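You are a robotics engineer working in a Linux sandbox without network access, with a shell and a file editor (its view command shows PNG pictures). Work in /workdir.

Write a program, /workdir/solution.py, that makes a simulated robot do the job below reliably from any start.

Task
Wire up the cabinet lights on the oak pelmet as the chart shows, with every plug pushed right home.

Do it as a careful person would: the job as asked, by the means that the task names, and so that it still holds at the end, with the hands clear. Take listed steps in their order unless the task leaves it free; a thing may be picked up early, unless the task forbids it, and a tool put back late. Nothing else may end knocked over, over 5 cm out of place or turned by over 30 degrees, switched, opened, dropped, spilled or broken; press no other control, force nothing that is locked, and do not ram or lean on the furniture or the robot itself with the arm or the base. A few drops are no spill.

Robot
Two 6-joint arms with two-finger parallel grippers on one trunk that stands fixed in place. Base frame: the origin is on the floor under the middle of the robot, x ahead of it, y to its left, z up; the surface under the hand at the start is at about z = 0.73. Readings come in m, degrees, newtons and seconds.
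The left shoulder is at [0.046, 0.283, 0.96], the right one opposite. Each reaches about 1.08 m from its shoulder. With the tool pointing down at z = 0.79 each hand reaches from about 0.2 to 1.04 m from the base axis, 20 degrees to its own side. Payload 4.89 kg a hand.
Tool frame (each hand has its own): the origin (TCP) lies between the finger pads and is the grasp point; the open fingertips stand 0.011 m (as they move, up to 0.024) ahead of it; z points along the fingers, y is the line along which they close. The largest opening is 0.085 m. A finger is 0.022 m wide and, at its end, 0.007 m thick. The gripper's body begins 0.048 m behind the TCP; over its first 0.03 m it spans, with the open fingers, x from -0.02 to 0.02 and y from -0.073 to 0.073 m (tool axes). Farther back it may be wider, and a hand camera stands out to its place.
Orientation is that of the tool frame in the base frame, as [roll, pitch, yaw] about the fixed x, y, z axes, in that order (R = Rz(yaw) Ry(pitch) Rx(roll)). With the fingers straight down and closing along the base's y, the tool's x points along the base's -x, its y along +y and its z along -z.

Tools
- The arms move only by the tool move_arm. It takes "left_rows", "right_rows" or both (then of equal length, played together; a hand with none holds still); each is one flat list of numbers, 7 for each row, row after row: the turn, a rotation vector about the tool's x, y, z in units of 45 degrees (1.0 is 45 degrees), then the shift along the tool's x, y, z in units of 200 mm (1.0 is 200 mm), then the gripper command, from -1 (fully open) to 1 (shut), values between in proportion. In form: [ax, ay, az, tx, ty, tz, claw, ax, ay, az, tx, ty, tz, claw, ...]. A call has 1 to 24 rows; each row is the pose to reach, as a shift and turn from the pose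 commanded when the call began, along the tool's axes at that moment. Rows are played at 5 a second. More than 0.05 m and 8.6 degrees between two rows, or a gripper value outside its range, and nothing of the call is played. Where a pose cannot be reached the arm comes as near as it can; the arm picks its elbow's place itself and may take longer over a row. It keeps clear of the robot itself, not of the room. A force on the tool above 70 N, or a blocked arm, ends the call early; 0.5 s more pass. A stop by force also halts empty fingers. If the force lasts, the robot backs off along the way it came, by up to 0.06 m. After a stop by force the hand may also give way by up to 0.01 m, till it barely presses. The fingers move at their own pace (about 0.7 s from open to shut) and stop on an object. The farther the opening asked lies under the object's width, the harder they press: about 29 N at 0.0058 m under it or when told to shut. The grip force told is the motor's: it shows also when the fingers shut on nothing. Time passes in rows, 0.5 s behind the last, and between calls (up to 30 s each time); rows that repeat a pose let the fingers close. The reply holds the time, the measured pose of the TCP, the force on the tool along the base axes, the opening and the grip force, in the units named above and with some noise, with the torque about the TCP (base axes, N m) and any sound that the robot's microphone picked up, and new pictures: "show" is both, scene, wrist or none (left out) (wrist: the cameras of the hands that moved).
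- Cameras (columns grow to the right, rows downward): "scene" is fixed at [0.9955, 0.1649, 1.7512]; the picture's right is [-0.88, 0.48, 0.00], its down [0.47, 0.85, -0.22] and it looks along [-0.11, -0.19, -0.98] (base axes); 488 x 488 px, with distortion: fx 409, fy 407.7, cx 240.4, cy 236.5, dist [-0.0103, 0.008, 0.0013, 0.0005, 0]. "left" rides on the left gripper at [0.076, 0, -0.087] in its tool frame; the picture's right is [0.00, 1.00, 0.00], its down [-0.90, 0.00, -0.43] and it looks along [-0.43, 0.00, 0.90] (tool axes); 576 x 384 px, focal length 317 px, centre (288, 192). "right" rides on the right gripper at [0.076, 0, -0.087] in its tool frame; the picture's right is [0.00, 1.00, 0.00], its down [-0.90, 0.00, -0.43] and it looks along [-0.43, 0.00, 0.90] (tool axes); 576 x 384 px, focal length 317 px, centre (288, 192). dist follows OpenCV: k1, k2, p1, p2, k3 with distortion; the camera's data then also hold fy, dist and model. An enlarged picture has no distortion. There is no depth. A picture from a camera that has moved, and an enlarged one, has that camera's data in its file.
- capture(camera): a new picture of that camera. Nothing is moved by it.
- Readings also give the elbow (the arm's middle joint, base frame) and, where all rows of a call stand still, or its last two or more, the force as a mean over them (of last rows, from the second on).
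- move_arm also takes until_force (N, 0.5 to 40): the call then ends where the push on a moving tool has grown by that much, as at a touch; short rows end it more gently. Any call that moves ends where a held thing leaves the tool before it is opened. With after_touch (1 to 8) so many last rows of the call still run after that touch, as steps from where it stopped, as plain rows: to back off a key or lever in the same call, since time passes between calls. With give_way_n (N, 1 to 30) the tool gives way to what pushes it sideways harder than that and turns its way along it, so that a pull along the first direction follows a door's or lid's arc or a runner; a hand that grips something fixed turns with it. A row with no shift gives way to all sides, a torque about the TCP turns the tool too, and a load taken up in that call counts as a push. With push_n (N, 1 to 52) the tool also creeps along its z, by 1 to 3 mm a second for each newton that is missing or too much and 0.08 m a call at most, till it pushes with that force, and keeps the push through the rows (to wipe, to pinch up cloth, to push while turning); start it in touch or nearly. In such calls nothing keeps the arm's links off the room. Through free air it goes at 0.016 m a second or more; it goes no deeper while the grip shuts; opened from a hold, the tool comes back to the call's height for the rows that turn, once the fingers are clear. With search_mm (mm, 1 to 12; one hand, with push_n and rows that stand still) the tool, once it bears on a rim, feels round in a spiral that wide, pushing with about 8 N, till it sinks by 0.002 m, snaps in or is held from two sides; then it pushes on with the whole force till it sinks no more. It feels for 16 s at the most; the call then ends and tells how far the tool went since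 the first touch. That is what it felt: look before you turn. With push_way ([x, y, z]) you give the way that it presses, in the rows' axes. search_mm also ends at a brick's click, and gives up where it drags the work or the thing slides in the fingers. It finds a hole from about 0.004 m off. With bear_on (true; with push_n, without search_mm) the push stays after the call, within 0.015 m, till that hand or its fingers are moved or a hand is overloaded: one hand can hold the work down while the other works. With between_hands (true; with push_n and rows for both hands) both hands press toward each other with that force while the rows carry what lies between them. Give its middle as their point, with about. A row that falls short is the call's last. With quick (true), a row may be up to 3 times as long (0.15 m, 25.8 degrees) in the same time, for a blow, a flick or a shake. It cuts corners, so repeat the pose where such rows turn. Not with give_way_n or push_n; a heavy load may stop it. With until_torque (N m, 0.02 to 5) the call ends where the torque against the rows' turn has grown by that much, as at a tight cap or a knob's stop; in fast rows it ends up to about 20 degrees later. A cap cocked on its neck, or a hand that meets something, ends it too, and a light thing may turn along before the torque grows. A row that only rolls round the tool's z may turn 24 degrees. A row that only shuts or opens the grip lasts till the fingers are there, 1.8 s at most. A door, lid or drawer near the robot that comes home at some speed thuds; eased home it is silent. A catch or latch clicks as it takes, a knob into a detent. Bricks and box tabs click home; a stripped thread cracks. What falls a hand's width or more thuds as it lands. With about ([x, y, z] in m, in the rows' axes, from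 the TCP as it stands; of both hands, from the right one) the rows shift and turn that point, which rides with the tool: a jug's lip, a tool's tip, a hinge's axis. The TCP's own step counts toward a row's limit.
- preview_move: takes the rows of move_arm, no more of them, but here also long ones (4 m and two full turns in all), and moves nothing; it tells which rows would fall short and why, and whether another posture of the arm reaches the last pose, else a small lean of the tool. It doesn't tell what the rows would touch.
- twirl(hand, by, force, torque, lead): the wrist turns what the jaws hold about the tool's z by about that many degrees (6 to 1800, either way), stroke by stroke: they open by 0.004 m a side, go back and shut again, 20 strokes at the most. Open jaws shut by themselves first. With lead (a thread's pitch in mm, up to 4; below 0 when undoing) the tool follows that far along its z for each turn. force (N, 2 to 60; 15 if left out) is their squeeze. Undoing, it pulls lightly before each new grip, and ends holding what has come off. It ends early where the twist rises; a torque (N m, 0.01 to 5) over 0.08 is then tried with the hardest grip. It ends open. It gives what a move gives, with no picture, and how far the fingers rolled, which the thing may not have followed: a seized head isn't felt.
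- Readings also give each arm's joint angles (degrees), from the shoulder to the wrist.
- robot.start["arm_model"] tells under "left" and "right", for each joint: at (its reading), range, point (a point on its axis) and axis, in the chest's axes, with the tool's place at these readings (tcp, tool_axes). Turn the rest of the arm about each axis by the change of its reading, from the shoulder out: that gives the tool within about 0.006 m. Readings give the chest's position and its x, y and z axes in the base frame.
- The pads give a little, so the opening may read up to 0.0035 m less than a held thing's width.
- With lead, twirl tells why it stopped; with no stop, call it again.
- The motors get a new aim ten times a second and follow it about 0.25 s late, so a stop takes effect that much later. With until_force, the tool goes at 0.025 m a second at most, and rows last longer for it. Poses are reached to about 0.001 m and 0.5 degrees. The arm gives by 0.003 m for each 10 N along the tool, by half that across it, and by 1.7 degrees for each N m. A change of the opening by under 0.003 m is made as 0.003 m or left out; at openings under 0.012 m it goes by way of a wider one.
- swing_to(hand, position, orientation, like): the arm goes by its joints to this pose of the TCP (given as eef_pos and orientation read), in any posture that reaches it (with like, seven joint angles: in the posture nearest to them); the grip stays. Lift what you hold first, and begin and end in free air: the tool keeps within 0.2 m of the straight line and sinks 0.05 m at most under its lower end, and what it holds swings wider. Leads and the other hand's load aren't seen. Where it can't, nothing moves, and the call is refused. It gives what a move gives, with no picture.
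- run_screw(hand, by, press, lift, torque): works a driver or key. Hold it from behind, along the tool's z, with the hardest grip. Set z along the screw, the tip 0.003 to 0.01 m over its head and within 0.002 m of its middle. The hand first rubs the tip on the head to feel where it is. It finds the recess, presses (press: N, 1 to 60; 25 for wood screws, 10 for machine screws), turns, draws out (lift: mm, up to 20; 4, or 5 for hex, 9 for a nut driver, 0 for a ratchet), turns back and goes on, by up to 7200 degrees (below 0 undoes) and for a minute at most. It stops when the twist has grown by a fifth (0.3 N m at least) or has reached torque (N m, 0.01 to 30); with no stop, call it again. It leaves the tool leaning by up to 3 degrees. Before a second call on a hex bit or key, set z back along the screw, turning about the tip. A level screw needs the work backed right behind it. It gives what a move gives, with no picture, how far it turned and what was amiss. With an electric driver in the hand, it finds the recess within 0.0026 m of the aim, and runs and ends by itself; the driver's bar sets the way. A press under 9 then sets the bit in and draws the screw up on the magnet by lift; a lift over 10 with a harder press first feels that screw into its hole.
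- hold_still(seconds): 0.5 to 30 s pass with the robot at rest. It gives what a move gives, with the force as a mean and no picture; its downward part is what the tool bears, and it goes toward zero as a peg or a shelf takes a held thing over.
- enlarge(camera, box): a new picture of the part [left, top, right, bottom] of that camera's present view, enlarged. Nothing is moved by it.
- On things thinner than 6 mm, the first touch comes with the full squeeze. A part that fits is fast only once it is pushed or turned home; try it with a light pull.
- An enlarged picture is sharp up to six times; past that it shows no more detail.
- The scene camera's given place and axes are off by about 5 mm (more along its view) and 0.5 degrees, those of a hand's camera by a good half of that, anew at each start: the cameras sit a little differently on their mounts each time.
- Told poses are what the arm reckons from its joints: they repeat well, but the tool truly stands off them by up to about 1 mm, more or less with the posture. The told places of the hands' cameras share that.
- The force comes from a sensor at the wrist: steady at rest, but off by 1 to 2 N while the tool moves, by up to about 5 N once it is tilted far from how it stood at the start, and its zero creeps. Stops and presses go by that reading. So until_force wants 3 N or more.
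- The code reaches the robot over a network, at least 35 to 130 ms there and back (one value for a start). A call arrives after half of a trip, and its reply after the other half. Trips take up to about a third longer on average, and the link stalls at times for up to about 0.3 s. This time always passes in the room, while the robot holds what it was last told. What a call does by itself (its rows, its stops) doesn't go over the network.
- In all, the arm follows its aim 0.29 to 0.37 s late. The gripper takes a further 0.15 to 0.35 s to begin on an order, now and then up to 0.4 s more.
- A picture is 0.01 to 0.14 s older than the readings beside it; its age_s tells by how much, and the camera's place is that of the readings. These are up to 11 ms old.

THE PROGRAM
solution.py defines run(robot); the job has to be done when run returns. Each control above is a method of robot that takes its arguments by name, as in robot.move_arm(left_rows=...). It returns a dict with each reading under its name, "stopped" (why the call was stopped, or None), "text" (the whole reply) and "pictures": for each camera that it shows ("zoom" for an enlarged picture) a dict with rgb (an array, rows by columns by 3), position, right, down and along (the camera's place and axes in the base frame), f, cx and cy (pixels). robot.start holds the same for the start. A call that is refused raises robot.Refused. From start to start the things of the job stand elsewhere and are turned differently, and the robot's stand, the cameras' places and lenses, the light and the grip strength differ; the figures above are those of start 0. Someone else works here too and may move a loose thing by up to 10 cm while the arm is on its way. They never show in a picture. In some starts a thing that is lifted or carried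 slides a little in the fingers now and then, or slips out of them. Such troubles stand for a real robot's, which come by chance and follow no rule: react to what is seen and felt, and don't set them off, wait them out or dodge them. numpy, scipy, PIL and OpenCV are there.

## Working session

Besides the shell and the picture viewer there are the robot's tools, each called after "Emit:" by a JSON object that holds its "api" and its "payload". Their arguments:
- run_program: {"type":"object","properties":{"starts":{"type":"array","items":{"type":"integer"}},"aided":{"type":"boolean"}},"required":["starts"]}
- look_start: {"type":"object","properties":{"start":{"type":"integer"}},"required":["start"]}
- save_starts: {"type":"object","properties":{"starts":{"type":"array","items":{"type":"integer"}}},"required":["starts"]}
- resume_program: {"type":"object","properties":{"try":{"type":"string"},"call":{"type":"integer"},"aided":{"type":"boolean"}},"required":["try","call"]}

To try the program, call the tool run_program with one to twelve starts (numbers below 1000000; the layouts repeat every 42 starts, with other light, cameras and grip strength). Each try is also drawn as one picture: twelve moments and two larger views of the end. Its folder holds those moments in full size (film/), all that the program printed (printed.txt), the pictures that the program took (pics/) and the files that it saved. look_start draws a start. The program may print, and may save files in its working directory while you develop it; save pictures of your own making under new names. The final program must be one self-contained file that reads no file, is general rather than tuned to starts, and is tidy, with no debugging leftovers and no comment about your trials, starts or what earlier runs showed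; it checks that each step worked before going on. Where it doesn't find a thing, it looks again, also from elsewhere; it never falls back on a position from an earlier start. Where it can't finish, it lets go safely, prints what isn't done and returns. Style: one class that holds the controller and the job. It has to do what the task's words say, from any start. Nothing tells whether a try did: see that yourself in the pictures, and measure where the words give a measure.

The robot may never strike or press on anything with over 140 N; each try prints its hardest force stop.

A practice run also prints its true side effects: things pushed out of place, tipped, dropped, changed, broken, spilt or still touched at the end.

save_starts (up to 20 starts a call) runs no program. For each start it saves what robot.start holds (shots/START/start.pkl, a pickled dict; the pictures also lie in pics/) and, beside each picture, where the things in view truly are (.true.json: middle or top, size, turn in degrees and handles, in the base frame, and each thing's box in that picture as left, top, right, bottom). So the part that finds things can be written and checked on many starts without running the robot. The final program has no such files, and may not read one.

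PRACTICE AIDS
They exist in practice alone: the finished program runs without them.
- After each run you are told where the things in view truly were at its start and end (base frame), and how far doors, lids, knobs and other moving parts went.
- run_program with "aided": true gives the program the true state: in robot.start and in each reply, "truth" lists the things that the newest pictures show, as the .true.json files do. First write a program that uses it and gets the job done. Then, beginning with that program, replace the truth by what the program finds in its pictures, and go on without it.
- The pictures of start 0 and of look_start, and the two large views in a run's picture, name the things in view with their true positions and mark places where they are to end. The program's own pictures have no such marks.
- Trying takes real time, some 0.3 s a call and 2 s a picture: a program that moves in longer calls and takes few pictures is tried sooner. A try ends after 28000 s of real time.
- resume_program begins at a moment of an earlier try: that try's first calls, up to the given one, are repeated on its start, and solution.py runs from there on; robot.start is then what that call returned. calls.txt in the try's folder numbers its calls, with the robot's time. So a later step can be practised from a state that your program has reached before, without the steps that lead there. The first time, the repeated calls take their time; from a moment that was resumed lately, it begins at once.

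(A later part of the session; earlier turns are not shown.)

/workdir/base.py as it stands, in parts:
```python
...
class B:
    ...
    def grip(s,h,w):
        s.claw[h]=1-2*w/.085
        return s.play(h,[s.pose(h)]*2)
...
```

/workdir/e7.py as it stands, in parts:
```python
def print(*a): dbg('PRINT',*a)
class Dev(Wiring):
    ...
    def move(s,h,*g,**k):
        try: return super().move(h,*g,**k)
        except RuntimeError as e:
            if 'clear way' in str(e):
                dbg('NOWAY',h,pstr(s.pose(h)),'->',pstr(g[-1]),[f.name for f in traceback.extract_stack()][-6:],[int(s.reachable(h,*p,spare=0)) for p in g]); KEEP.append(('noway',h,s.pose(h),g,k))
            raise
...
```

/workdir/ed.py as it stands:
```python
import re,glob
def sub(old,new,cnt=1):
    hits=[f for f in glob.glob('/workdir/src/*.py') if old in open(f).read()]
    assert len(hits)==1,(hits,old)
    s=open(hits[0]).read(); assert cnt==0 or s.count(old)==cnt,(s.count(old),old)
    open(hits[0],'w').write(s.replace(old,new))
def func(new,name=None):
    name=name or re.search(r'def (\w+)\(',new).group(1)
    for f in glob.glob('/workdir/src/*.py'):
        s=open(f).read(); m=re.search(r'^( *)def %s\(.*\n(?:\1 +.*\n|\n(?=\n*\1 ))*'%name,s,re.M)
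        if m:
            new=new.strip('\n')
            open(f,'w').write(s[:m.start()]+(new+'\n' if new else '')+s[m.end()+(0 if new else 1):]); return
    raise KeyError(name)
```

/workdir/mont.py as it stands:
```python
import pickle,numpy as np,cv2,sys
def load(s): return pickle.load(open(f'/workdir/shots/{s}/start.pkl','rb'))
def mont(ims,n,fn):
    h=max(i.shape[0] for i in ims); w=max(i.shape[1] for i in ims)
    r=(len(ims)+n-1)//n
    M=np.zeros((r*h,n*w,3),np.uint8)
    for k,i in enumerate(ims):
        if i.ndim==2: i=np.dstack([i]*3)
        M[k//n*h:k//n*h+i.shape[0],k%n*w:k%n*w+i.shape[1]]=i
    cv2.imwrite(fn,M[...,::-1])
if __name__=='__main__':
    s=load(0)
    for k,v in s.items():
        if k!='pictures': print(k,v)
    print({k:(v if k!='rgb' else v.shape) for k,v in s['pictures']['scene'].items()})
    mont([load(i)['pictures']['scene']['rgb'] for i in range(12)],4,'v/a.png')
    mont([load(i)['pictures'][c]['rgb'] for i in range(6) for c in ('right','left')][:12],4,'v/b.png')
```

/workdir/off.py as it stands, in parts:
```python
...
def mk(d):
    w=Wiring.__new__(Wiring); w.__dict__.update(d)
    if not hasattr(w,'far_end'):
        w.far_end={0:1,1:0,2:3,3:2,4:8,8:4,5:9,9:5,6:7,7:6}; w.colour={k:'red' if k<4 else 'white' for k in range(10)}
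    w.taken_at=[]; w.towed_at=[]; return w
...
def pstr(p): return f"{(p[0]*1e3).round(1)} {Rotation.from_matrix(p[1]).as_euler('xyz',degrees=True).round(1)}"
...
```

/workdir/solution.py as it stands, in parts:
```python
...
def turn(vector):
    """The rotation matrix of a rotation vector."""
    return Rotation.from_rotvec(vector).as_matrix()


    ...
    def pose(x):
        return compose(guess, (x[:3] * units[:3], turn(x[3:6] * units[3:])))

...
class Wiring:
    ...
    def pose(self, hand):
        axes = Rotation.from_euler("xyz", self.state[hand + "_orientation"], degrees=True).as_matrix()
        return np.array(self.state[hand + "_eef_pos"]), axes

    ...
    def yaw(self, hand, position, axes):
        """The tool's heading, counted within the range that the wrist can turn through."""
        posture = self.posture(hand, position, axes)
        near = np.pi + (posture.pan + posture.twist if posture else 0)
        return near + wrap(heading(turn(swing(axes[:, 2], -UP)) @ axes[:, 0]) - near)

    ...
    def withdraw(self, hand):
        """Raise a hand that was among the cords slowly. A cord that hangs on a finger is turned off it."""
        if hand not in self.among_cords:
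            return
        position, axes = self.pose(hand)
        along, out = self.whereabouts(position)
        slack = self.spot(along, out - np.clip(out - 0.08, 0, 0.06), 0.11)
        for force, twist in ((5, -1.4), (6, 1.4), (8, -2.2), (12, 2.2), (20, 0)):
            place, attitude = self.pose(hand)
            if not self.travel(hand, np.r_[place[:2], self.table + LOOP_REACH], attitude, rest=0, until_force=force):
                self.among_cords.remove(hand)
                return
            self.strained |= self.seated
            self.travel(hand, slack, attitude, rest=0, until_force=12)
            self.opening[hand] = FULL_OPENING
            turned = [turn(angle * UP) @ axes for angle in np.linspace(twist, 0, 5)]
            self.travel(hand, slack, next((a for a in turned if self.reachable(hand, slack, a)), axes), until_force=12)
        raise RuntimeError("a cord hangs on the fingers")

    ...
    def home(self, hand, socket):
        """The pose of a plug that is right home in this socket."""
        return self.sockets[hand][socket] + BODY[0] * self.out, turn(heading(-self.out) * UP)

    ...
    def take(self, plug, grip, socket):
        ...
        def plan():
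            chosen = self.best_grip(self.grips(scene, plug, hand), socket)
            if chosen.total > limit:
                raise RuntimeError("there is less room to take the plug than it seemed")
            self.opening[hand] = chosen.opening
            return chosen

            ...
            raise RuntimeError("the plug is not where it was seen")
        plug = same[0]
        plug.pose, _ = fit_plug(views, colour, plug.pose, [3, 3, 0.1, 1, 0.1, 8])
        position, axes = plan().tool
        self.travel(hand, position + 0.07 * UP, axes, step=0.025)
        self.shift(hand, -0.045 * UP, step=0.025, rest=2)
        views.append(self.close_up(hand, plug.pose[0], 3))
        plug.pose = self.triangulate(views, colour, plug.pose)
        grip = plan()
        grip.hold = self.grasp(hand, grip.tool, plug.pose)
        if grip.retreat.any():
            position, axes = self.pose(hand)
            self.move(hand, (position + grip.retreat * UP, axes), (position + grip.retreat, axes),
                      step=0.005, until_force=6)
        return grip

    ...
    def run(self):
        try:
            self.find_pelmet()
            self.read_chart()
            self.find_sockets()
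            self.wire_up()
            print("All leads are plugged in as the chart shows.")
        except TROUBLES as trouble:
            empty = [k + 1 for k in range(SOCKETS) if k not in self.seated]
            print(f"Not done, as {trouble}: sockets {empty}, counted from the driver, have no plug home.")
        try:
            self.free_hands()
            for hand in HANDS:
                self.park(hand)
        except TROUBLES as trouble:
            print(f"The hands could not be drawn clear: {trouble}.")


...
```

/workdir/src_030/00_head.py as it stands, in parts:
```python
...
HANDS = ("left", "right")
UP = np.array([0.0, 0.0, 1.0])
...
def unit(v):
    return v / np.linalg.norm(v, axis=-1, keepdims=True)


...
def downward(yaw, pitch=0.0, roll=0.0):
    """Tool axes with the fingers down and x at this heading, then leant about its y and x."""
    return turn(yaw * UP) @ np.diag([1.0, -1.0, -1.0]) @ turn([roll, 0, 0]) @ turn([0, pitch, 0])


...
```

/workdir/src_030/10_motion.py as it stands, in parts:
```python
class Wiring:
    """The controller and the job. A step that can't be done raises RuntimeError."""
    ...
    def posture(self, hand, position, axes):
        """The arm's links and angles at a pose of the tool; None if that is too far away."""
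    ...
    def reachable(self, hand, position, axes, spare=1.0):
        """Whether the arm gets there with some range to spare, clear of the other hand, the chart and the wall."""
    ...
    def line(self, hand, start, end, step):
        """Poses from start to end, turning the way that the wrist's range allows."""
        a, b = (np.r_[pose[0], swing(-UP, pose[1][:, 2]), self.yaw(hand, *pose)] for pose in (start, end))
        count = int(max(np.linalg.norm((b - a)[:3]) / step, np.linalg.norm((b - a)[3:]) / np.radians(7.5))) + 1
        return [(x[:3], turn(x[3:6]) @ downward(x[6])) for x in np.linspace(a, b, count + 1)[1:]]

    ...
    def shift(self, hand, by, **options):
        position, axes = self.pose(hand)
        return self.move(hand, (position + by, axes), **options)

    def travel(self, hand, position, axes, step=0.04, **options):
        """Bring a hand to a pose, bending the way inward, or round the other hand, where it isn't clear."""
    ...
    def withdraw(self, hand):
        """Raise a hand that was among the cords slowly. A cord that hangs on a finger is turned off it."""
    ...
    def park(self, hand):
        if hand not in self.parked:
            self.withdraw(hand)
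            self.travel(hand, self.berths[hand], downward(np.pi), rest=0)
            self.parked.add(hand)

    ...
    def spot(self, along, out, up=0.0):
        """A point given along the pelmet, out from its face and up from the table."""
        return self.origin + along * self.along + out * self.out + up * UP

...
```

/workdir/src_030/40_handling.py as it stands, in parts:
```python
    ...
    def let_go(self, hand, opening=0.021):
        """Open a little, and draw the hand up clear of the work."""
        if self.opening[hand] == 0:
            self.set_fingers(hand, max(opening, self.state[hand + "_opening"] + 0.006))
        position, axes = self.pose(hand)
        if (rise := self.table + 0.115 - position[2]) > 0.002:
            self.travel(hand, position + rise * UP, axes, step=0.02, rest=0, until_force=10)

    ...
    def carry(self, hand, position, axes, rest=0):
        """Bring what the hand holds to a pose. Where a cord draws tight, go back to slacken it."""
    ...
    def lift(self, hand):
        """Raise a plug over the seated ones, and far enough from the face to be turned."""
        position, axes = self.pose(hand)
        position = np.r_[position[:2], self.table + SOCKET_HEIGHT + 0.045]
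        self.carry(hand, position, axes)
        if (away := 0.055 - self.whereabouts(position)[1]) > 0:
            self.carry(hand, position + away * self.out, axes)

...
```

```bash
cd /workdir && awk '$2>440 && $2<720{c=substr($4,1,1); if(c!="m" && p=="m") printf " [%s %ds]", $1,$2; printf "%s", c; p=c} END{print ""}' runs/030_start912764/calls.txt; ls runs/030_start912764/pics | head -4; ls runs/030_start912764/pics | wc -l; cat > q.py <<'EOF'
from off import *
K,d=pickle.load(open('runs/031_start912764/log.pkl','rb')); w=mk(d); S=[k for k in K if k[0]=='survey']
cur=[0]; w.pose=lambda h:cur[0]
def play(h,poses,**k): cur[0]=poses[-1]
w.play=play
rng=np.random.default_rng(0); import collections; C=collections.Counter(); ex={}
for i in range(1500):
    h='left'; p=np.array([rng.uniform(.8,.97),rng.uniform(-.06,.2),.755]); a=downward(rng.uniform(0,6.28),rng.choice([0,-.17,.17,.35]),rng.choice([0,.1,-.1,.2,-.2,.35,-.35]))
    if not all(w.reachable(h,p+u*UP,a) for u in(-.005,.07)): continue
    cur[0]=p+.07*UP,a; home=np.r_[w.sockets[h][rng.integers(4,10)]+.065*w.out+.045*UP],downward(rng.choice([0,np.pi]))
    steps={'down':lambda:w.shift(h,-.07*UP),'lift':lambda:w.lift(h),'carry':lambda:w.carry(h,*home),'back':lambda:w.travel(h,p+.07*UP,a),'withdraw':lambda:w.travel(h,np.r_[p[:2],1.01],a),'park':lambda:w.travel(h,w.berths[h],downward(np.pi)),'come':lambda:w.travel(h,p+.07*UP,a)}
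    if not w.reachable(h,*home): continue
    C['n']+=1
    for n,f in steps.items():
        try: f()
        except RuntimeError: C[n]+=1; ex[n]=pstr((p,a)); break
print(C,ex)
EOF
python q.py
```

```text
mmmmmmmmm [259 471s]em [261 474s]ceeeeeem [269 484s]emm [272 488s]emmmm [277 501s]emmmmmmmmmm [288 535s]emm [291 545s]ceeeeeem [299 555s]emm [302 559s]emmmm [307 573s]emmmmmmmm [316 592s]emmm [320 606s]ceeeeeem [328 614s]emm [331 618s]emmmm [336 635s]emmmmmmmmmm [347 662s]emmm [351 675s]ceeeeeemm [360 688s]emm [363 691s]emmmm [368 710s]emmm
000_left.json
000_left.png
000_right.json
000_right.png
476
Counter({'n': 480, 'withdraw': 1}) {'withdraw': '[883.1  97.5 755. ] [-159.7   -9.1   -1.9]'}
```

```bash
cd /workdir && awk '$2>75{c=substr($4,1,1); if(c=="c") printf "\n[%s %ds]", $1,$2; printf "%s", c; p=c} END{print ""}' runs/030_start912764/calls.txt
```

```text
eeem
[92 77s]ceeeem
[98 86s]ceeeeeemmmmmmmmmmmm
[117 138s]ceeeeeememmemmmmmmmmmmm
[140 197s]ceeeeeememmmemmmmmemmmmmmmmmmemm
[172 275s]ceeeeeememmmemmmmemmmmmmmmemm
[201 337s]ceeeeeemmemmemmmmemmmmmmmmemmm
[231 403s]ceeeeeemmemmemmmmemmmmmmmmmmem
[261 474s]ceeeeeememmemmmmemmmmmmmmmmemm
[291 545s]ceeeeeememmemmmmemmmmmmmmemmm
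[320 606s]ceeeeeememmemmmmemmmmmmmmmmemmm
[351 675s]ceeeeeemmemmemmmmemmmmmmmmmmemm
[382 745s]ceeeeeemmemmmemmmmemmmmmmmmmmem
[413 819s]ceeeeeememmemmm
[428 843s]ceeeeeememmemmmm
[444 873s]ceeeeeemmmmmmmmmmmm
[463 917s]ceeeeeemmemmemmmmmemmmmmmmmmmmmemmememememememmememememem
```

```bash
cd /workdir && cat > q.py <<'EOF'
from off import *
import collections
from multiprocessing import Pool
def one(r):
    K,d=pickle.load(open(f'runs/{r}/log.pkl','rb')); w=mk(d); del K
    cur=[0]; w.pose=lambda h:cur[0]
    def play(h,poses,**k): cur[0]=poses[-1]
    w.play=play; w.opening={'left':.02,'right':.02}
    rng=np.random.default_rng(0); C=collections.Counter(); ex=collections.defaultdict(list)
    for i in range(5000):
        h=HANDS[i%2]; p=w.spot(rng.uniform(-.42,.42),rng.uniform(.02,.36),.025); a=downward(rng.uniform(0,6.28),rng.choice([0,-.17,.17,.35]),rng.choice([0,0,.1,-.1,.2,-.2,.35,-.35]))
        if not all(w.reachable(h,p+u*UP,a) for u in(-.005,.07)): continue
        C['n']+=1
        if all(w.reachable(h,p+u*UP,a,2) for u in(.1,.26)) and i%10>1: continue
        cur[0]=p,a; w.among_cords={h}; w.parked=set()
        for n,f in {'let_go':lambda:w.let_go(h),'withdraw':lambda:w.withdraw(h),'park':lambda:w.park(h)}.items():
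            try: f()
            except RuntimeError: C[n]+=1; ex[n].append(h+pstr((p,a))); break
    return f'{r} {dict(C)} { {k:v[:1] for k,v in ex.items()} }'
with Pool(2) as p: print('\n'.join(p.map(one,['031_start912764','027_start311','027_start295','029_start315'])))
EOF
time python q.py
```

```text
031_start912764 {'n': 1801, 'withdraw': 3} {'withdraw': ['right[908.8 -57.1 755.8] [180.   -9.7   0.1]']}
027_start311 {'n': 3197} {}
027_start295 {'n': 2294} {}
029_start315 {'n': 1812, 'withdraw': 2} {'withdraw': ['left[847.5  22.6 755.5] [180.    0.   -4.3]']}
real	0m35.890s
user	1m5.275s
sys	0m0.279s
```

```bash
cd /workdir && cat > p.py <<'EOF'
from ed import *
sub('''            place, attitude = self.pose(hand)
            if not self.travel(''','''            place, attitude = self.pose(hand)
            attitude = turn(0.05 * (np.pi - self.yaw(hand, place, attitude)) * UP) @ attitude  # off the wrist's stop
            if not self.travel(''')
sub('''        grip = plan()
        grip.hold =''','''        grip = plan()
        if grip.tool[1][:, 0] @ axes[:, 0] < 0:  # the hand turns round well above the work
            self.shift(hand, 0.045 * UP)
            self.travel(hand, grip.tool[0] + 0.07 * UP, grip.tool[1])
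        grip.hold =''')
sub('''            print(f"Not done, as {trouble}: sockets {empty}, counted from the driver, have no plug home.")
''','''            print(f"Not done, as {trouble}. Sockets with no plug home, counted from the driver: {empty or 'none'}.")
''')
EOF
python p.py && python q.py && cat src/*.py > solution.py && awk 'length>120{print FILENAME":"FNR": "length}' solution.py; python -c "import ast;ast.parse(open('solution.py').read())"; md5sum solution.py; python -c "
for l,k in zip((39,2,4,32,33,6,30,11,22,13,36,20),(101,523,977,1500,2711,4003,6100,8899,11003,14777,18001,22222)): print(l+42*k,end=', ')"
```

```text
031_start912764 {'n': 1801, 'withdraw': 1} {'withdraw': ['right[703.9 124.5 755.8] [180.    9.7  17.1]']}
027_start311 {'n': 3197, 'withdraw': 1} {'withdraw': ['left[ 655.2 -270.5  754.9] [159.7   9.1 -19.6]']}
027_start295 {'n': 2294, 'withdraw': 1} {'withdraw': ['right[621.9 219.5 755.3] [180.    9.7  87.9]']}
029_start315 {'n': 1812} {}
27f824ec0905d56f181e0ecf0c370ed8  solution.py
4281, 21968, 41038, 63032, 113895, 168132, 256230, 373769, 462148, 620647, 756078, 933344, 
```

```bash
cd /workdir && cat > q2.py <<'EOF'
from off import *
for r,h,p,e in (('031_start912764','right',[703.9,124.5,755.8],[180,9.7,17.1]),('027_start311','left',[655.2,-270.5,754.9],[159.7,9.1,-19.6]),('027_start295','right',[621.9,219.5,755.3],[180,9.7,87.9])):
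    K,d=pickle.load(open(f'runs/{r}/log.pkl','rb')); w=mk(d); del K
    cur=[(np.array(p)/1e3,Rotation.from_euler('xyz',e,degrees=True).as_matrix())]; w.pose=lambda h:cur[0]
    def play(h,poses,**k): cur[0]=poses[-1]
    w.play=play; w.opening={'left':.02,'right':.02}; w.among_cords={h}; w.let_go(h); print(pstr(cur[0]))
    w.move=lambda h,*g,**k: print('\n'.join('   '+pstr(q)+str((w.reachable(h,*q,spare=.5),round(np.degrees(w.posture(h,*q).twist)))) for q in g))
    w.withdraw(h)
EOF
python q2.py
```

```text
[703.9 124.5 845.8] [180.    9.7  17.1]Traceback (most recent call last):
  File "/workdir/q2.py", line 8, in <module>
    w.withdraw(h)
    ~~~~~~~~~~^^^
  File "<string>", line 452, in withdraw
  File "<string>", line 435, in travel
  File "/workdir/q2.py", line 7, in <lambda>
    w.move=lambda h,*g,**k: print('\n'.join('   '+pstr(q)+str((w.reachable(h,*q,spare=.5),round(np.degrees(w.posture(h,*q).twist)))) for q in g))
                                  ~~~~~~~~~^^^^^^^^^^^^^^^^^^^^^^^^^^^^^^^^^^^^^^^^^^^^^^^^^^^^^^^^^^^^^^^^^^^^^^^^^^^^^^^^^^^^^^^^^^^^^^^^^^^^^
  File "/workdir/q2.py", line 7, in <genexpr>
    w.move=lambda h,*g,**k: print('\n'.join('   '+pstr(q)+str((w.reachable(h,*q,spare=.5),round(np.degrees(w.posture(h,*q).twist)))) for q in g))
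                                                                                                           ^^^^^^^^^^^^^^^^^^^^^
AttributeError: 'NoneType' object has no attribute 'twist'
```

```bash
cd /workdir && cat > q2.py <<'EOF'
from off import *
import collections
from multiprocessing import Pool
def mkt(kind):
    def travel(self, hand, position, axes, step=0.04, **options):
        way = []
        for place, attitude in self.line(hand, self.pose(hand), (position, axes), step):
            if self.reachable(hand,place,attitude,.5): way.append((place,attitude)); continue
            inward = [0.55, 0.3 * self.arms[hand].base[1], 0] - place
            away = 0.1 * unit(place - self.berths[HANDS[hand == "left"]])
            D={'now':[inward,away],'berth':[inward,away,self.berths[hand]-place],'fan':[.3*turn(a*UP)[0] for a in np.radians(np.arange(0,360,30))]}[kind]
            bends = sorted(np.linspace(0, D, 60).reshape(-1, 3) * [1, 1, 0], key=np.linalg.norm)
            bend = next((by for by in bends if self.reachable(hand, place + by, attitude, spare=0.5)), 0)
            way.append((place + bend, attitude))
        return self.move(hand, *way, step=1.1 * step, **options)
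    return travel
def one(r):
    K,d=pickle.load(open(f'runs/{r}/log.pkl','rb')); w=mk(d); del K
    cur=[0]; w.pose=lambda h:cur[0]
    def play(h,poses,**k): cur[0]=poses[-1]
    w.play=play; w.opening={'left':.02,'right':.02}
    rng=np.random.default_rng(0); C=collections.Counter()
    for i in range(9000):
        h=HANDS[i%2]; p=w.spot(rng.uniform(-.42,.42),rng.uniform(.02,.36),.025); a=downward(rng.uniform(0,6.28),rng.choice([0,-.17,.17,.35]),rng.choice([0,0,.1,-.1,.2,-.2,.35,-.35]))
        if not all(w.reachable(h,p+u*UP,a) for u in(-.005,.07)): continue
        C['n']+=1
        if all(w.reachable(h,p+u*UP,a,2) for u in(.1,.26)) and i%10>1: continue
        for kind in ('now','berth','fan'):
            Wiring.travel=mkt(kind); cur[0]=p,a; w.among_cords={h}; w.parked=set(); b=p+.07*UP,a@turn([0,0,np.pi])
            for n,f in {'let_go':lambda:w.let_go(h),'withdraw':lambda:w.withdraw(h),'park':lambda:w.park(h),'come':lambda:w.travel(h,p+.07*UP,a),'flip':lambda:w.reachable(h,*b) and w.travel(h,*b)}.items():
                try: f()
                except RuntimeError: C[kind+' '+n]+=1; break
    return f'{r} {sorted(C.items())}'
with Pool(2) as p: print('\n'.join(p.map(one,['031_start912764','027_start311','027_start295','029_start315'])))
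EOF
time python q2.py
```

```text
031_start912764 [('n', 3265), ('now withdraw', 1)]
027_start311 [('berth come', 1), ('berth flip', 10), ('berth withdraw', 3), ('fan withdraw', 2), ('n', 5752), ('now come', 1), ('now flip', 10), ('now withdraw', 3)]
027_start295 [('berth flip', 10), ('berth park', 1), ('berth withdraw', 1), ('n', 4134), ('now flip', 10), ('now park', 1), ('now withdraw', 1)]
029_start315 [('n', 3266), ('now withdraw', 1)]
real	5m44.828s
user	10m39.480s
sys	0m0.236s
```

```bash
cd /workdir && cat > p.py <<'EOF'
from ed import *
func('''
    def travel(self, hand, position, axes, step=0.04, **options):
        """Bring a hand to a pose, bending the way as little as is needed where the straight line isn't clear."""
        fan = [0.25 * turn(angle * UP)[0] for angle in np.radians(np.arange(0, 360, 30))]
        bends = np.linspace(0, fan, 60).reshape(-1, 3)
        way = []
        for place, attitude in self.line(hand, self.pose(hand), (position, axes), step):
            bend = next((by for by in bends if self.reachable(hand, place + by, attitude, spare=0.5)), 0)
            way.append((place + bend, attitude))
        return self.move(hand, *way, step=1.1 * step, **options)
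''')
EOF
python p.py && python q.py && cat src/*.py > solution.py && awk 'length>120{print FILENAME":"FNR": "length}' solution.py; python -c "import ast;ast.parse(open('solution.py').read())"; md5sum solution.py; rm -rf src_032; cp -r src src_032
```

```text
031_start912764 {'n': 1801} {}
027_start311 {'n': 3197} {}
027_start295 {'n': 2294} {}
029_start315 {'n': 1812} {}
60e6c98f93eb649185d51791eb95a86c  solution.py
```

Emit:
{"api": "run_program", "payload": {"starts": [4281,21968,41038,63032,113895,168132,256230,373769,462148,620647,756078,933344]}}

```text
start 4281: the program ran to its end; ended at 865 s after 447 calls; force stops 0; side effects: none; picture: runs/032_start4281/film.png
truly, at the start (base frame, m): red supply lead middle [0.776, -0.281, 0.733]; red supply plug middle [0.791, -0.187, 0.736], turned 102.0 degrees; red supply plug middle [0.749, -0.19, 0.736], turned 81.0 degrees; red supply lead middle [0.669, -0.224, 0.733]; red supply plug middle [0.699, -0.133, 0.736], turned 92.0 degrees; red supply plug middle [0.657, -0.129, 0.736], turned 71.0 degrees; white lamp lead middle [0.705, 0.006, 0.732]; white lamp plug middle [0.795, 0.105, 0.736], turned 65.0 degrees; white lamp plug middle [0.76, 0.128, 0.736], turned 55.0 degrees; white lamp lead middle [0.735, 0.348, 0.732]; white lamp plug middle [0.822, 0.246, 0.736], turned 127.0 degrees; white lamp plug middle [0.786, 0.224, 0.736], turned 123.0 degrees; white lamp lead middle [0.691, 0.13, 0.732]; white lamp plug middle [0.685, -0.004, 0.736], turned 86.0 degrees; white lamp plug middle [0.643, 0.004, 0.736], turned 80.0 degrees; oak oil bottle middle [0.787, -0.523, 0.783], turned 90.0 degrees
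truly, at the end (base frame, m): red supply lead middle [0.72, -0.182, 0.746]; red supply plug middle [0.628, -0.148, 0.76], turned 67.0 degrees; red supply plug middle [0.628, -0.21, 0.76], turned -2.0 degrees; red supply lead middle [0.719, -0.081, 0.746]; red supply plug middle [0.628, -0.048, 0.76], turned -129.0 degrees; red supply plug middle [0.628, -0.102, 0.76], turned -90.0 degrees; white lamp lead middle [0.752, 0.091, 0.741]; white lamp plug middle [0.626, 0.153, 0.76], turned 14.0 degrees; white lamp plug middle [0.626, 0.084, 0.76], turned -7.0 degrees; white lamp lead middle [0.739, 0.177, 0.744]; white lamp plug middle [0.626, 0.04, 0.76], turned -135.0 degrees; white lamp plug middle [0.626, 0.311, 0.76], turned 128.0 degrees; white lamp lead middle [0.739, 0.131, 0.744]; white lamp plug middle [0.626, -0.004, 0.76], turned 130.0 degrees; white lamp plug middle [0.626, 0.232, 0.76], turned 90.0 degrees; wiring chart middle [0.386, 0.011, 0.863], turned 89.0 degrees
All leads are plugged in as the chart shows.

start 21968: the program ran to its end; ended at 866 s after 458 calls; force stops 0; side effects: none; picture: runs/032_start21968/film.png
truly, at the start (base frame, m): red supply lead middle [0.753, -0.395, 0.733]; red supply plug middle [0.741, -0.3, 0.736], turned 117.0 degrees; red supply plug middle [0.702, -0.314, 0.736], turned 97.0 degrees; red supply lead middle [0.699, -0.162, 0.733]; red supply plug middle [0.676, -0.07, 0.736], turned 124.0 degrees; red supply plug middle [0.639, -0.089, 0.736], turned 104.0 degrees; white lamp lead middle [0.79, -0.145, 0.732]; white lamp plug middle [0.768, -0.013, 0.736], turned 117.0 degrees; white lamp plug middle [0.728, -0.026, 0.736], turned 107.0 degrees; white lamp lead middle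 [0.692, 0.211, 0.732]; white lamp plug middle [0.79, 0.119, 0.736], turned 134.0 degrees; white lamp plug middle [0.757, 0.094, 0.736], turned 129.0 degrees; white lamp lead middle [0.609, 0.15, 0.732]; white lamp plug middle [0.64, 0.024, 0.736], turned 98.0 degrees; white lamp plug middle [0.599, 0.014, 0.736], turned 115.0 degrees; oak oil bottle middle [0.737, -0.573, 0.783], turned 90.0 degrees
truly, at the end (base frame, m): red supply lead middle [0.668, -0.24, 0.745]; red supply plug middle [0.578, -0.198, 0.76], turned 3.0 degrees; red supply plug middle [0.578, -0.26, 0.76], turned -8.0 degrees; red supply lead middle [0.67, -0.126, 0.746]; red supply plug middle [0.578, -0.098, 0.76], turned 7.0 degrees; red supply plug middle [0.578, -0.152, 0.76], turned -62.0 degrees; white lamp lead middle [0.694, 0.063, 0.744]; white lamp plug middle [0.576, 0.182, 0.76], turned 61.0 degrees; white lamp plug middle [0.576, -0.054, 0.76], turned 3.0 degrees; white lamp lead middle [0.706, 0.083, 0.741]; white lamp plug middle [0.576, 0.034, 0.76], turned 134.0 degrees; white lamp plug middle [0.576, 0.103, 0.76], turned -128.0 degrees; white lamp lead middle [0.637, 0.153, 0.75]; white lamp plug middle [0.576, 0.261, 0.76], turned 103.0 degrees; white lamp plug middle [0.576, -0.01, 0.76], turned -91.0 degrees; wiring chart middle [0.33, -0.012, 0.863], turned 89.0 degrees
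All leads are plugged in as the chart shows.

start 41038: the program ran to its end; ended at 991 s after 511 calls; force stops 0; side effects: none; picture: runs/032_start41038/film.png
truly, at the start (base frame, m): red supply lead middle [0.967, -0.252, 0.733]; red supply plug middle [0.977, -0.157, 0.736], turned 105.0 degrees; red supply plug middle [0.935, -0.163, 0.736], turned 84.0 degrees; red supply lead middle [0.713, -0.274, 0.733]; red supply plug middle [0.779, -0.205, 0.736], turned 67.0 degrees; red supply plug middle [0.743, -0.183, 0.736], turned 46.0 degrees; white lamp lead middle [0.794, -0.067, 0.736]; white lamp plug middle [0.749, 0.042, 0.736], turned 115.0 degrees; white lamp plug middle [0.707, 0.038, 0.736], turned 118.0 degrees; white lamp lead middle [0.895, 0.164, 0.732]; white lamp plug middle [0.88, 0.031, 0.736], turned 81.0 degrees; white lamp plug middle [0.84, 0.042, 0.736], turned 76.0 degrees; white lamp lead middle [0.758, 0.068, 0.732]; white lamp plug middle [0.796, -0.063, 0.736], turned -124.0 degrees; white lamp plug middle [0.754, -0.065, 0.736], turned -49.0 degrees; wiring chart middle [0.429, -0.081, 0.863], turned 88.0 degrees
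truly, at the end (base frame, m): red supply lead middle [0.767, -0.175, 0.745]; red supply plug middle [0.678, -0.148, 0.759], turned -5.0 degrees; red supply plug middle [0.678, -0.202, 0.76], turned -54.0 degrees; red supply lead middle [0.77, -0.279, 0.746]; red supply plug middle [0.678, -0.248, 0.76], turned 65.0 degrees; red supply plug middle [0.678, -0.31, 0.76], turned -56.0 degrees; white lamp lead middle [0.781, 0.078, 0.745]; white lamp plug middle [0.676, 0.053, 0.76], turned 27.0 degrees; white lamp plug middle [0.676, -0.016, 0.76], turned -83.0 degrees; white lamp lead middle [0.791, 0.035, 0.745]; white lamp plug middle [0.676, -0.104, 0.76], turned -169.0 degrees; white lamp plug middle [0.676, 0.132, 0.76], turned 168.0 degrees; white lamp lead middle [0.788, 0.066, 0.742]; white lamp plug middle [0.676, -0.06, 0.76], turned 143.0 degrees; white lamp plug middle [0.676, 0.211, 0.76], turned -116.0 degrees; wiring chart middle [0.429, -0.081, 0.863], turned 88.0 degrees
All leads are plugged in as the chart shows.

start 63032: the program ran to its end; ended at 1103 s after 535 calls; force stops 0; side effects: none; picture: runs/032_start63032/film.png
truly, at the start (base frame, m): red supply lead middle [0.821, -0.165, 0.733]; red supply plug middle [0.856, -0.076, 0.736], turned 89.0 degrees; red supply plug middle [0.814, -0.07, 0.736], turned 68.0 degrees; red supply lead middle [0.675, -0.134, 0.733]; red supply plug middle [0.664, -0.04, 0.736], turned 117.0 degrees; red supply plug middle [0.624, -0.054, 0.736], turned 97.0 degrees; white lamp lead middle [0.715, 0.016, 0.732]; white lamp plug middle [0.735, 0.149, 0.736], turned 99.0 degrees; white lamp plug middle [0.693, 0.149, 0.736], turned 89.0 degrees; white lamp lead middle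 [0.645, 0.292, 0.732]; white lamp plug middle [0.642, 0.158, 0.736], turned 74.0 degrees; white lamp plug middle [0.601, 0.165, 0.736], turned 74.0 degrees; white lamp lead middle [0.645, 0.22, 0.734]; white lamp plug middle [0.662, 0.088, 0.736], turned 92.0 degrees; white lamp plug middle [0.619, 0.087, 0.736], turned 96.0 degrees; oak oil bottle middle [0.737, -0.523, 0.783], turned 90.0 degrees
truly, at the end (base frame, m): red supply lead middle [0.67, -0.076, 0.746]; red supply plug middle [0.578, -0.048, 0.76], turned -4.0 degrees; red supply plug middle [0.578, -0.102, 0.76], turned 51.0 degrees; red supply lead middle [0.67, -0.179, 0.746]; red supply plug middle [0.578, -0.148, 0.76], turned 21.0 degrees; red supply plug middle [0.578, -0.21, 0.76], turned 33.0 degrees; white lamp lead middle [0.706, 0.106, 0.743]; white lamp plug middle [0.576, 0.153, 0.76], turned 125.0 degrees; white lamp plug middle [0.576, 0.084, 0.76], turned 24.0 degrees; white lamp lead middle [0.69, 0.122, 0.742]; white lamp plug middle [0.576, -0.004, 0.76], turned 109.0 degrees; white lamp plug middle [0.576, 0.232, 0.76], turned -124.0 degrees; white lamp lead middle [0.688, 0.167, 0.742]; white lamp plug middle [0.576, 0.04, 0.76], turned -151.0 degrees; white lamp plug middle [0.576, 0.311, 0.76], turned -109.0 degrees; wiring chart middle [0.317, -0.007, 0.863], turned 90.0 degrees
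All leads are plugged in as the chart shows.

start 113895: the program ran to its end; ended at 889 s after 457 calls; force stops 0; side effects: none; picture: runs/032_start113895/film.png
truly, at the start (base frame, m): red supply lead middle [0.781, -0.456, 0.733]; red supply plug middle [0.752, -0.366, 0.736], turned 128.0 degrees; red supply plug middle [0.716, -0.387, 0.736], turned 108.0 degrees; red supply lead middle [0.657, -0.337, 0.733]; red supply plug middle [0.649, -0.242, 0.736], turned 116.0 degrees; red supply plug middle [0.609, -0.255, 0.736], turned 95.0 degrees; white lamp lead middle [0.726, -0.158, 0.732]; white lamp plug middle [0.8, -0.046, 0.736], turned 74.0 degrees; white lamp plug middle [0.762, -0.029, 0.736], turned 64.0 degrees; white lamp lead middle [0.759, 0.184, 0.733]; white lamp plug middle [0.821, 0.065, 0.736], turned 145.0 degrees; white lamp plug middle [0.781, 0.051, 0.736], turned -103.0 degrees; white lamp lead middle [0.705, 0.111, 0.733]; white lamp plug middle [0.646, -0.009, 0.736], turned -47.0 degrees; white lamp plug middle [0.61, 0.014, 0.736], turned -7.0 degrees; wiring chart middle [0.331, -0.129, 0.863], turned 90.0 degrees
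truly, at the end (base frame, m): red supply lead middle [0.67, -0.331, 0.746]; red supply plug middle [0.578, -0.298, 0.76], turned -84.0 degrees; red supply plug middle [0.578, -0.36, 0.76], turned 2.0 degrees; red supply lead middle [0.656, -0.247, 0.748]; red supply plug middle [0.578, -0.252, 0.761], turned -175.0 degrees; red supply plug middle [0.579, -0.198, 0.76], turned -108.0 degrees; white lamp lead middle [0.706, -0.042, 0.742]; white lamp plug middle [0.576, 0.003, 0.76], turned -20.0 degrees; white lamp plug middle [0.576, -0.066, 0.76], turned -73.0 degrees; white lamp lead middle [0.694, -0.029, 0.744]; white lamp plug middle [0.576, -0.154, 0.759], turned -178.0 degrees; white lamp plug middle [0.576, 0.082, 0.76], turned 159.0 degrees; white lamp lead middle [0.688, 0.026, 0.742]; white lamp plug middle [0.576, -0.11, 0.76], turned 125.0 degrees; white lamp plug middle [0.576, 0.161, 0.76], turned 160.0 degrees; wiring chart middle [0.331, -0.129, 0.863], turned 90.0 degrees
All leads are plugged in as the chart shows.

start 168132: the program ran to its end; ended at 900 s after 465 calls; force stops 0; side effects: none; picture: runs/032_start168132/film.png
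truly, at the start (base frame, m): red supply lead middle [0.923, -0.248, 0.733]; red supply plug middle [0.905, -0.155, 0.736], turned 122.0 degrees; red supply plug middle [0.867, -0.172, 0.736], turned 101.0 degrees; red supply lead middle [0.77, -0.147, 0.733]; red supply plug middle [0.787, -0.053, 0.736], turned 99.0 degrees; red supply plug middle [0.745, -0.055, 0.736], turned 79.0 degrees; white lamp lead middle [0.78, -0.089, 0.733]; white lamp plug middle [0.809, 0.039, 0.736], turned 54.0 degrees; white lamp plug middle [0.767, 0.046, 0.736], turned 92.0 degrees; white lamp lead middle [0.813, 0.324, 0.732]; white lamp plug middle [0.81, 0.189, 0.736], turned 86.0 degrees; white lamp plug middle [0.769, 0.196, 0.736], turned 81.0 degrees; white lamp lead middle [0.642, 0.076, 0.732]; white lamp plug middle [0.693, -0.035, 0.736], turned 111.0 degrees; white lamp plug middle [0.659, -0.06, 0.736], turned 178.0 degrees; wiring chart middle [0.4, -0.023, 0.863], turned 92.0 degrees
truly, at the end (base frame, m): red supply lead middle [0.72, -0.23, 0.746]; red supply plug middle [0.628, -0.198, 0.76], turned -88.0 degrees; red supply plug middle [0.628, -0.26, 0.76], turned -11.0 degrees; red supply lead middle [0.719, -0.127, 0.745]; red supply plug middle [0.628, -0.098, 0.76], turned 9.0 degrees; red supply plug middle [0.628, -0.152, 0.76], turned -17.0 degrees; white lamp lead middle [0.738, 0.127, 0.743]; white lamp plug middle [0.626, 0.261, 0.76], turned 67.0 degrees; white lamp plug middle [0.626, -0.01, 0.76], turned 55.0 degrees; white lamp lead middle [0.745, 0.066, 0.745]; white lamp plug middle [0.626, -0.054, 0.76], turned 132.0 degrees; white lamp plug middle [0.626, 0.182, 0.76], turned -163.0 degrees; white lamp lead middle [0.74, 0.1, 0.741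]; white lamp plug middle [0.626, 0.034, 0.76], turned 111.0 degrees; white lamp plug middle [0.626, 0.103, 0.76], turned -91.0 degrees; wiring chart middle [0.4, -0.023, 0.863], turned 92.0 degrees
Trying again: the fingers did not shut on the plug alone.
All leads are plugged in as the chart shows.

start 256230: the program ran to its end; ended at 839 s after 444 calls; force stops 0; side effects: none; picture: runs/032_start256230/film.png
truly, at the start (base frame, m): red supply lead middle [0.819, -0.243, 0.733]; red supply plug middle [0.842, -0.151, 0.736], turned 96.0 degrees; red supply plug middle [0.8, -0.15, 0.736], turned 76.0 degrees; red supply lead middle [0.616, -0.296, 0.733]; red supply plug middle [0.637, -0.203, 0.736], turned 98.0 degrees; red supply plug middle [0.595, -0.204, 0.736], turned 77.0 degrees; white lamp lead middle [0.7, -0.049, 0.732]; white lamp plug middle [0.745, 0.07, 0.736], turned 65.0 degrees; white lamp plug middle [0.707, 0.088, 0.736], turned 55.0 degrees; white lamp lead middle [0.78, 0.281, 0.732]; white lamp plug middle [0.817, 0.151, 0.736], turned 103.0 degrees; white lamp plug middle [0.775, 0.146, 0.736], turned 98.0 degrees; white lamp lead middle [0.627, 0.085, 0.732]; white lamp plug middle [0.67, -0.038, 0.736], turned 97.0 degrees; white lamp plug middle [0.631, -0.052, 0.736], turned 117.0 degrees; oak oil bottle middle [0.737, -0.573, 0.783], turned 90.0 degrees
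truly, at the end (base frame, m): red supply lead middle [0.67, -0.23, 0.746]; red supply plug middle [0.578, -0.198, 0.76], turned -8.0 degrees; red supply plug middle [0.578, -0.26, 0.76], turned 8.0 degrees; red supply lead middle [0.67, -0.125, 0.747]; red supply plug middle [0.579, -0.098, 0.761], turned -168.0 degrees; red supply plug middle [0.578, -0.152, 0.76], turned -25.0 degrees; white lamp lead middle [0.707, 0.069, 0.741]; white lamp plug middle [0.576, 0.103, 0.76], turned -24.0 degrees; white lamp plug middle [0.576, 0.034, 0.76], turned 68.0 degrees; white lamp lead middle [0.694, 0.067, 0.744]; white lamp plug middle [0.576, -0.054, 0.76], turned -31.0 degrees; white lamp plug middle [0.576, 0.182, 0.76], turned 151.0 degrees; white lamp lead middle [0.689, 0.126, 0.741]; white lamp plug middle [0.576, -0.01, 0.76], turned -113.0 degrees; white lamp plug middle [0.576, 0.261, 0.76], turned -140.0 degrees; wiring chart middle [0.33, -0.009, 0.863], turned 91.0 degrees
All leads are plugged in as the chart shows.

start 373769: the program ran to its end; ended at 990 s after 496 calls; force stops 0; side effects: none; picture: runs/032_start373769/film.png
truly, at the start (base frame, m): red supply lead middle [0.723, -0.35, 0.733]; red supply plug middle [0.69, -0.26, 0.736], turned 131.0 degrees; red supply plug middle [0.655, -0.283, 0.736], turned 110.0 degrees; red supply lead middle [0.63, -0.145, 0.733]; red supply plug middle [0.664, -0.056, 0.736], turned 90.0 degrees; red supply plug middle [0.622, -0.05, 0.736], turned 69.0 degrees; white lamp lead middle [0.716, -0.057, 0.732]; white lamp plug middle [0.75, 0.068, 0.736], turned 72.0 degrees; white lamp plug middle [0.71, 0.079, 0.736], turned 69.0 degrees; white lamp lead middle [0.668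, 0.476, 0.732]; white lamp plug middle [0.64, 0.345, 0.736], turned 70.0 degrees; white lamp plug middle [0.601, 0.36, 0.736], turned 70.0 degrees; white lamp lead middle [0.65, 0.291, 0.732]; white lamp plug middle [0.639, 0.165, 0.736], turned 80.0 degrees; white lamp plug middle [0.597, 0.164, 0.736], turned 111.0 degrees; wiring chart middle [0.328, -0.012, 0.863], turned 89.0 degrees
truly, at the end (base frame, m): red supply lead middle [0.67, -0.18, 0.746]; red supply plug middle [0.578, -0.148, 0.76], turned -14.0 degrees; red supply plug middle [0.578, -0.21, 0.76], turned 4.0 degrees; red supply lead middle [0.67, -0.076, 0.746]; red supply plug middle [0.578, -0.048, 0.76], turned -13.0 degrees; red supply plug middle [0.578, -0.102, 0.76], turned -62.0 degrees; white lamp lead middle [0.706, 0.114, 0.74]; white lamp plug middle [0.576, 0.153, 0.76], turned 30.0 degrees; white lamp plug middle [0.576, 0.084, 0.76], turned 27.0 degrees; white lamp lead middle [0.666, 0.173, 0.745]; white lamp plug middle [0.576, 0.311, 0.76], turned 92.0 degrees; white lamp plug middle [0.576, 0.04, 0.76], turned 43.0 degrees; white lamp lead middle [0.692, 0.104, 0.744]; white lamp plug middle [0.576, -0.004, 0.76], turned 155.0 degrees; white lamp plug middle [0.576, 0.232, 0.76], turned -60.0 degrees; wiring chart middle [0.328, -0.012, 0.863], turned 89.0 degrees
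All leads are plugged in as the chart shows.

start 462148: the program ran to its end; ended at 1012 s after 507 calls; force stops 0; side effects: none; picture: runs/032_start462148/film.png
truly, at the start (base frame, m): red supply lead middle [0.661, -0.437, 0.733]; red supply plug middle [0.682, -0.344, 0.736], turned 98.0 degrees; red supply plug middle [0.64, -0.344, 0.736], turned 77.0 degrees; red supply lead middle [0.652, -0.236, 0.733]; red supply plug middle [0.64, -0.141, 0.736], turned 117.0 degrees; red supply plug middle [0.601, -0.155, 0.736], turned 97.0 degrees; white lamp lead middle [0.709, -0.03, 0.732]; white lamp plug middle [0.748, 0.087, 0.736], turned 67.0 degrees; white lamp plug middle [0.711, 0.108, 0.736], turned 29.0 degrees; white lamp lead middle [0.702, 0.331, 0.732]; white lamp plug middle [0.734, 0.2, 0.736], turned 101.0 degrees; white lamp plug middle [0.692, 0.197, 0.736], turned 96.0 degrees; white lamp lead middle [0.66, 0.118, 0.732]; white lamp plug middle [0.687, -0.014, 0.736], turned 93.0 degrees; white lamp plug middle [0.645, -0.016, 0.736], turned 94.0 degrees; oak oil bottle middle [0.737, -0.573, 0.783], turned 90.0 degrees
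truly, at the end (base frame, m): red supply lead middle [0.669, -0.13, 0.746]; red supply plug middle [0.578, -0.098, 0.76], turned -92.0 degrees; red supply plug middle [0.578, -0.152, 0.76], turned -64.0 degrees; red supply lead middle [0.67, -0.229, 0.746]; red supply plug middle [0.578, -0.198, 0.76], turned -35.0 degrees; red supply plug middle [0.578, -0.26, 0.76], turned 8.0 degrees; white lamp lead middle [0.704, 0.087, 0.741]; white lamp plug middle [0.576, 0.103, 0.76], turned 80.0 degrees; white lamp plug middle [0.576, 0.034, 0.76], turned -79.0 degrees; white lamp lead middle [0.669, 0.126, 0.747]; white lamp plug middle [0.576, 0.261, 0.76], turned -153.0 degrees; white lamp plug middle [0.576, -0.01, 0.76], turned 0.0 degrees; white lamp lead middle [0.677, 0.101, 0.74]; white lamp plug middle [0.576, -0.054, 0.76], turned -116.0 degrees; white lamp plug middle [0.576, 0.182, 0.76], turned 91.0 degrees; wiring chart middle [0.317, -0.048, 0.863], turned 89.0 degrees
Trying again: the fingers did not shut on the cord alone.
Trying again: the fingers did not shut on the cord alone.
Trying again: the fingers did not shut on the cord alone.
All leads are plugged in as the chart shows.

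start 620647: the program ran to its end; ended at 958 s after 475 calls; force stops 0; side effects: none; picture: runs/032_start620647/film.png
truly, at the start (base frame, m): red supply lead middle [0.566, -0.405, 0.733]; red supply plug middle [0.636, -0.341, 0.736], turned 63.0 degrees; red supply plug middle [0.602, -0.317, 0.736], turned 42.0 degrees; red supply lead middle [0.607, -0.145, 0.733]; red supply plug middle [0.66, -0.068, 0.736], turned 45.0 degrees; red supply plug middle [0.622, -0.05, 0.736], turned -72.0 degrees; white lamp lead middle [0.73, -0.01, 0.735]; white lamp plug middle [0.692, 0.106, 0.736], turned 90.0 degrees; white lamp plug middle [0.65, 0.1, 0.736], turned 112.0 degrees; white lamp lead middle [0.725, 0.271, 0.733]; white lamp plug middle [0.817, 0.173, 0.736], turned 131.0 degrees; white lamp plug middle [0.782, 0.149, 0.736], turned 125.0 degrees; white lamp lead middle [0.712, 0.14, 0.733]; white lamp plug middle [0.693, 0.007, 0.736], turned -128.0 degrees; white lamp plug middle [0.653, 0.02, 0.736], turned -165.0 degrees; wiring chart middle [0.334, 0.01, 0.863], turned 89.0 degrees
truly, at the end (base frame, m): red supply lead middle [0.67, -0.229, 0.746]; red supply plug middle [0.578, -0.198, 0.76], turned -43.0 degrees; red supply plug middle [0.578, -0.26, 0.76], turned 130.0 degrees; red supply lead middle [0.67, -0.126, 0.746]; red supply plug middle [0.578, -0.098, 0.76], turned 1.0 degrees; red supply plug middle [0.578, -0.152, 0.76], turned -88.0 degrees; white lamp lead middle [0.668, 0.14, 0.745]; white lamp plug middle [0.576, 0.261, 0.76], turned 26.0 degrees; white lamp plug middle [0.576, -0.01, 0.76], turned -62.0 degrees; white lamp lead middle [0.704, 0.087, 0.742]; white lamp plug middle [0.576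, 0.034, 0.76], turned -44.0 degrees; white lamp plug middle [0.576, 0.103, 0.76], turned -179.0 degrees; white lamp lead middle [0.695, 0.065, 0.744]; white lamp plug middle [0.576, -0.054, 0.76], turned -136.0 degrees; white lamp plug middle [0.576, 0.182, 0.76], turned -149.0 degrees; wiring chart middle [0.334, 0.01, 0.863], turned 89.0 degrees
All leads are plugged in as the chart shows.

start 756078: the program ran to its end; ended at 891 s after 452 calls; force stops 0; side effects: none; picture: runs/032_start756078/film.png
truly, at the start (base frame, m): red supply lead middle [0.446, 0.286, 0.733]; red supply plug middle [0.472, 0.194, 0.736], turned -155.0 degrees; red supply plug middle [0.509, 0.215, 0.736], turned -61.0 degrees; red supply lead middle [0.626, 0.222, 0.733]; red supply plug middle [0.612, 0.127, 0.736], turned -78.0 degrees; red supply plug middle [0.654, 0.131, 0.736], turned -99.0 degrees; white lamp lead middle [0.509, 0.175, 0.732]; white lamp plug middle [0.489, 0.042, 0.736], turned -70.0 degrees; white lamp plug middle [0.531, 0.043, 0.736], turned -91.0 degrees; white lamp lead middle [0.639, -0.252, 0.734]; white lamp plug middle [0.547, -0.156, 0.736], turned -60.0 degrees; white lamp plug middle [0.582, -0.128, 0.736], turned -54.0 degrees; white lamp lead middle [0.617, -0.233, 0.732]; white lamp plug middle [0.639, -0.1, 0.736], turned 82.0 degrees; white lamp plug middle [0.679, -0.113, 0.736], turned -73.0 degrees; oak oil bottle middle [0.563, 0.573, 0.783], turned -90.0 degrees
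truly, at the end (base frame, m): red supply lead middle [0.636, 0.232, 0.749]; red supply plug middle [0.722, 0.198, 0.76], turned -8.0 degrees; red supply plug middle [0.722, 0.26, 0.76], turned -4.0 degrees; red supply lead middle [0.63, 0.125, 0.746]; red supply plug middle [0.722, 0.098, 0.76], turned -166.0 degrees; red supply plug middle [0.722, 0.152, 0.76], turned 151.0 degrees; white lamp lead middle [0.611, -0.122, 0.746]; white lamp plug middle [0.724, -0.261, 0.76], turned 179.0 degrees; white lamp plug middle [0.724, 0.01, 0.76], turned -141.0 degrees; white lamp lead middle [0.602, -0.091, 0.746]; white lamp plug middle [0.724, -0.034, 0.76], turned -174.0 degrees; white lamp plug middle [0.724, -0.103, 0.76], turned -157.0 degrees; white lamp lead middle [0.607, -0.08, 0.741]; white lamp plug middle [0.724, 0.054, 0.76], turned 6.0 degrees; white lamp plug middle [0.724, -0.182, 0.76], turned -10.0 degrees
All leads are plugged in as the chart shows.

start 933344: the program ran to its end; ended at 949 s after 475 calls; force stops 0; side effects: none; picture: runs/032_start933344/film.png
truly, at the start (base frame, m): red supply lead middle [0.809, -0.305, 0.733]; red supply plug middle [0.861, -0.225, 0.736], turned 77.0 degrees; red supply plug middle [0.822, -0.211, 0.736], turned 57.0 degrees; red supply lead middle [0.742, -0.177, 0.733]; red supply plug middle [0.739, -0.082, 0.736], turned 112.0 degrees; red supply plug middle [0.699, -0.092, 0.736], turned 91.0 degrees; white lamp lead middle [0.938, -0.137, 0.732]; white lamp plug middle [0.883, -0.014, 0.736], turned 132.0 degrees; white lamp plug middle [0.848, -0.037, 0.736], turned 122.0 degrees; white lamp lead middle [0.942, 0.274, 0.732]; white lamp plug middle [0.933, 0.14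, 0.736], turned 83.0 degrees; white lamp plug middle [0.892, 0.15, 0.736], turned 78.0 degrees; white lamp lead middle [0.708, 0.116, 0.732]; white lamp plug middle [0.743, -0.014, 0.736], turned 102.0 degrees; white lamp plug middle [0.701, -0.018, 0.736], turned 98.0 degrees; oak oil bottle middle [0.837, -0.573, 0.783], turned 90.0 degrees
truly, at the end (base frame, m): red supply lead middle [0.77, -0.231, 0.746]; red supply plug middle [0.678, -0.198, 0.76], turned 1.0 degrees; red supply plug middle [0.678, -0.26, 0.76], turned -15.0 degrees; red supply lead middle [0.764, -0.131, 0.749]; red supply plug middle [0.678, -0.098, 0.76], turned -149.0 degrees; red supply plug middle [0.678, -0.152, 0.76], turned -160.0 degrees; white lamp lead middle [0.807, 0.058, 0.744]; white lamp plug middle [0.676, 0.103, 0.76], turned 92.0 degrees; white lamp plug middle [0.676, 0.034, 0.76], turned -51.0 degrees; white lamp lead middle [0.789, 0.126, 0.743]; white lamp plug middle [0.676, -0.01, 0.76], turned -151.0 degrees; white lamp plug middle [0.676, 0.261, 0.76], turned -155.0 degrees; white lamp lead middle [0.772, 0.065, 0.742]; white lamp plug middle [0.676, 0.182, 0.76], turned -124.0 degrees; white lamp plug middle [0.676, -0.054, 0.76], turned -96.0 degrees; wiring chart middle [0.415, -0.017, 0.863], turned 91.0 degrees
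All leads are plugged in as the chart shows.
```

```bash
cd /workdir && md5sum solution.py && wc -l solution.py && python3 -c "import ast;ast.parse(open('solution.py').read());print('parses')" && grep -n "^class \|^def run" solution.py
```

```text
60e6c98f93eb649185d51791eb95a86c  solution.py
1487 solution.py
parses
298:class Wiring:
1486:def run(robot):
```

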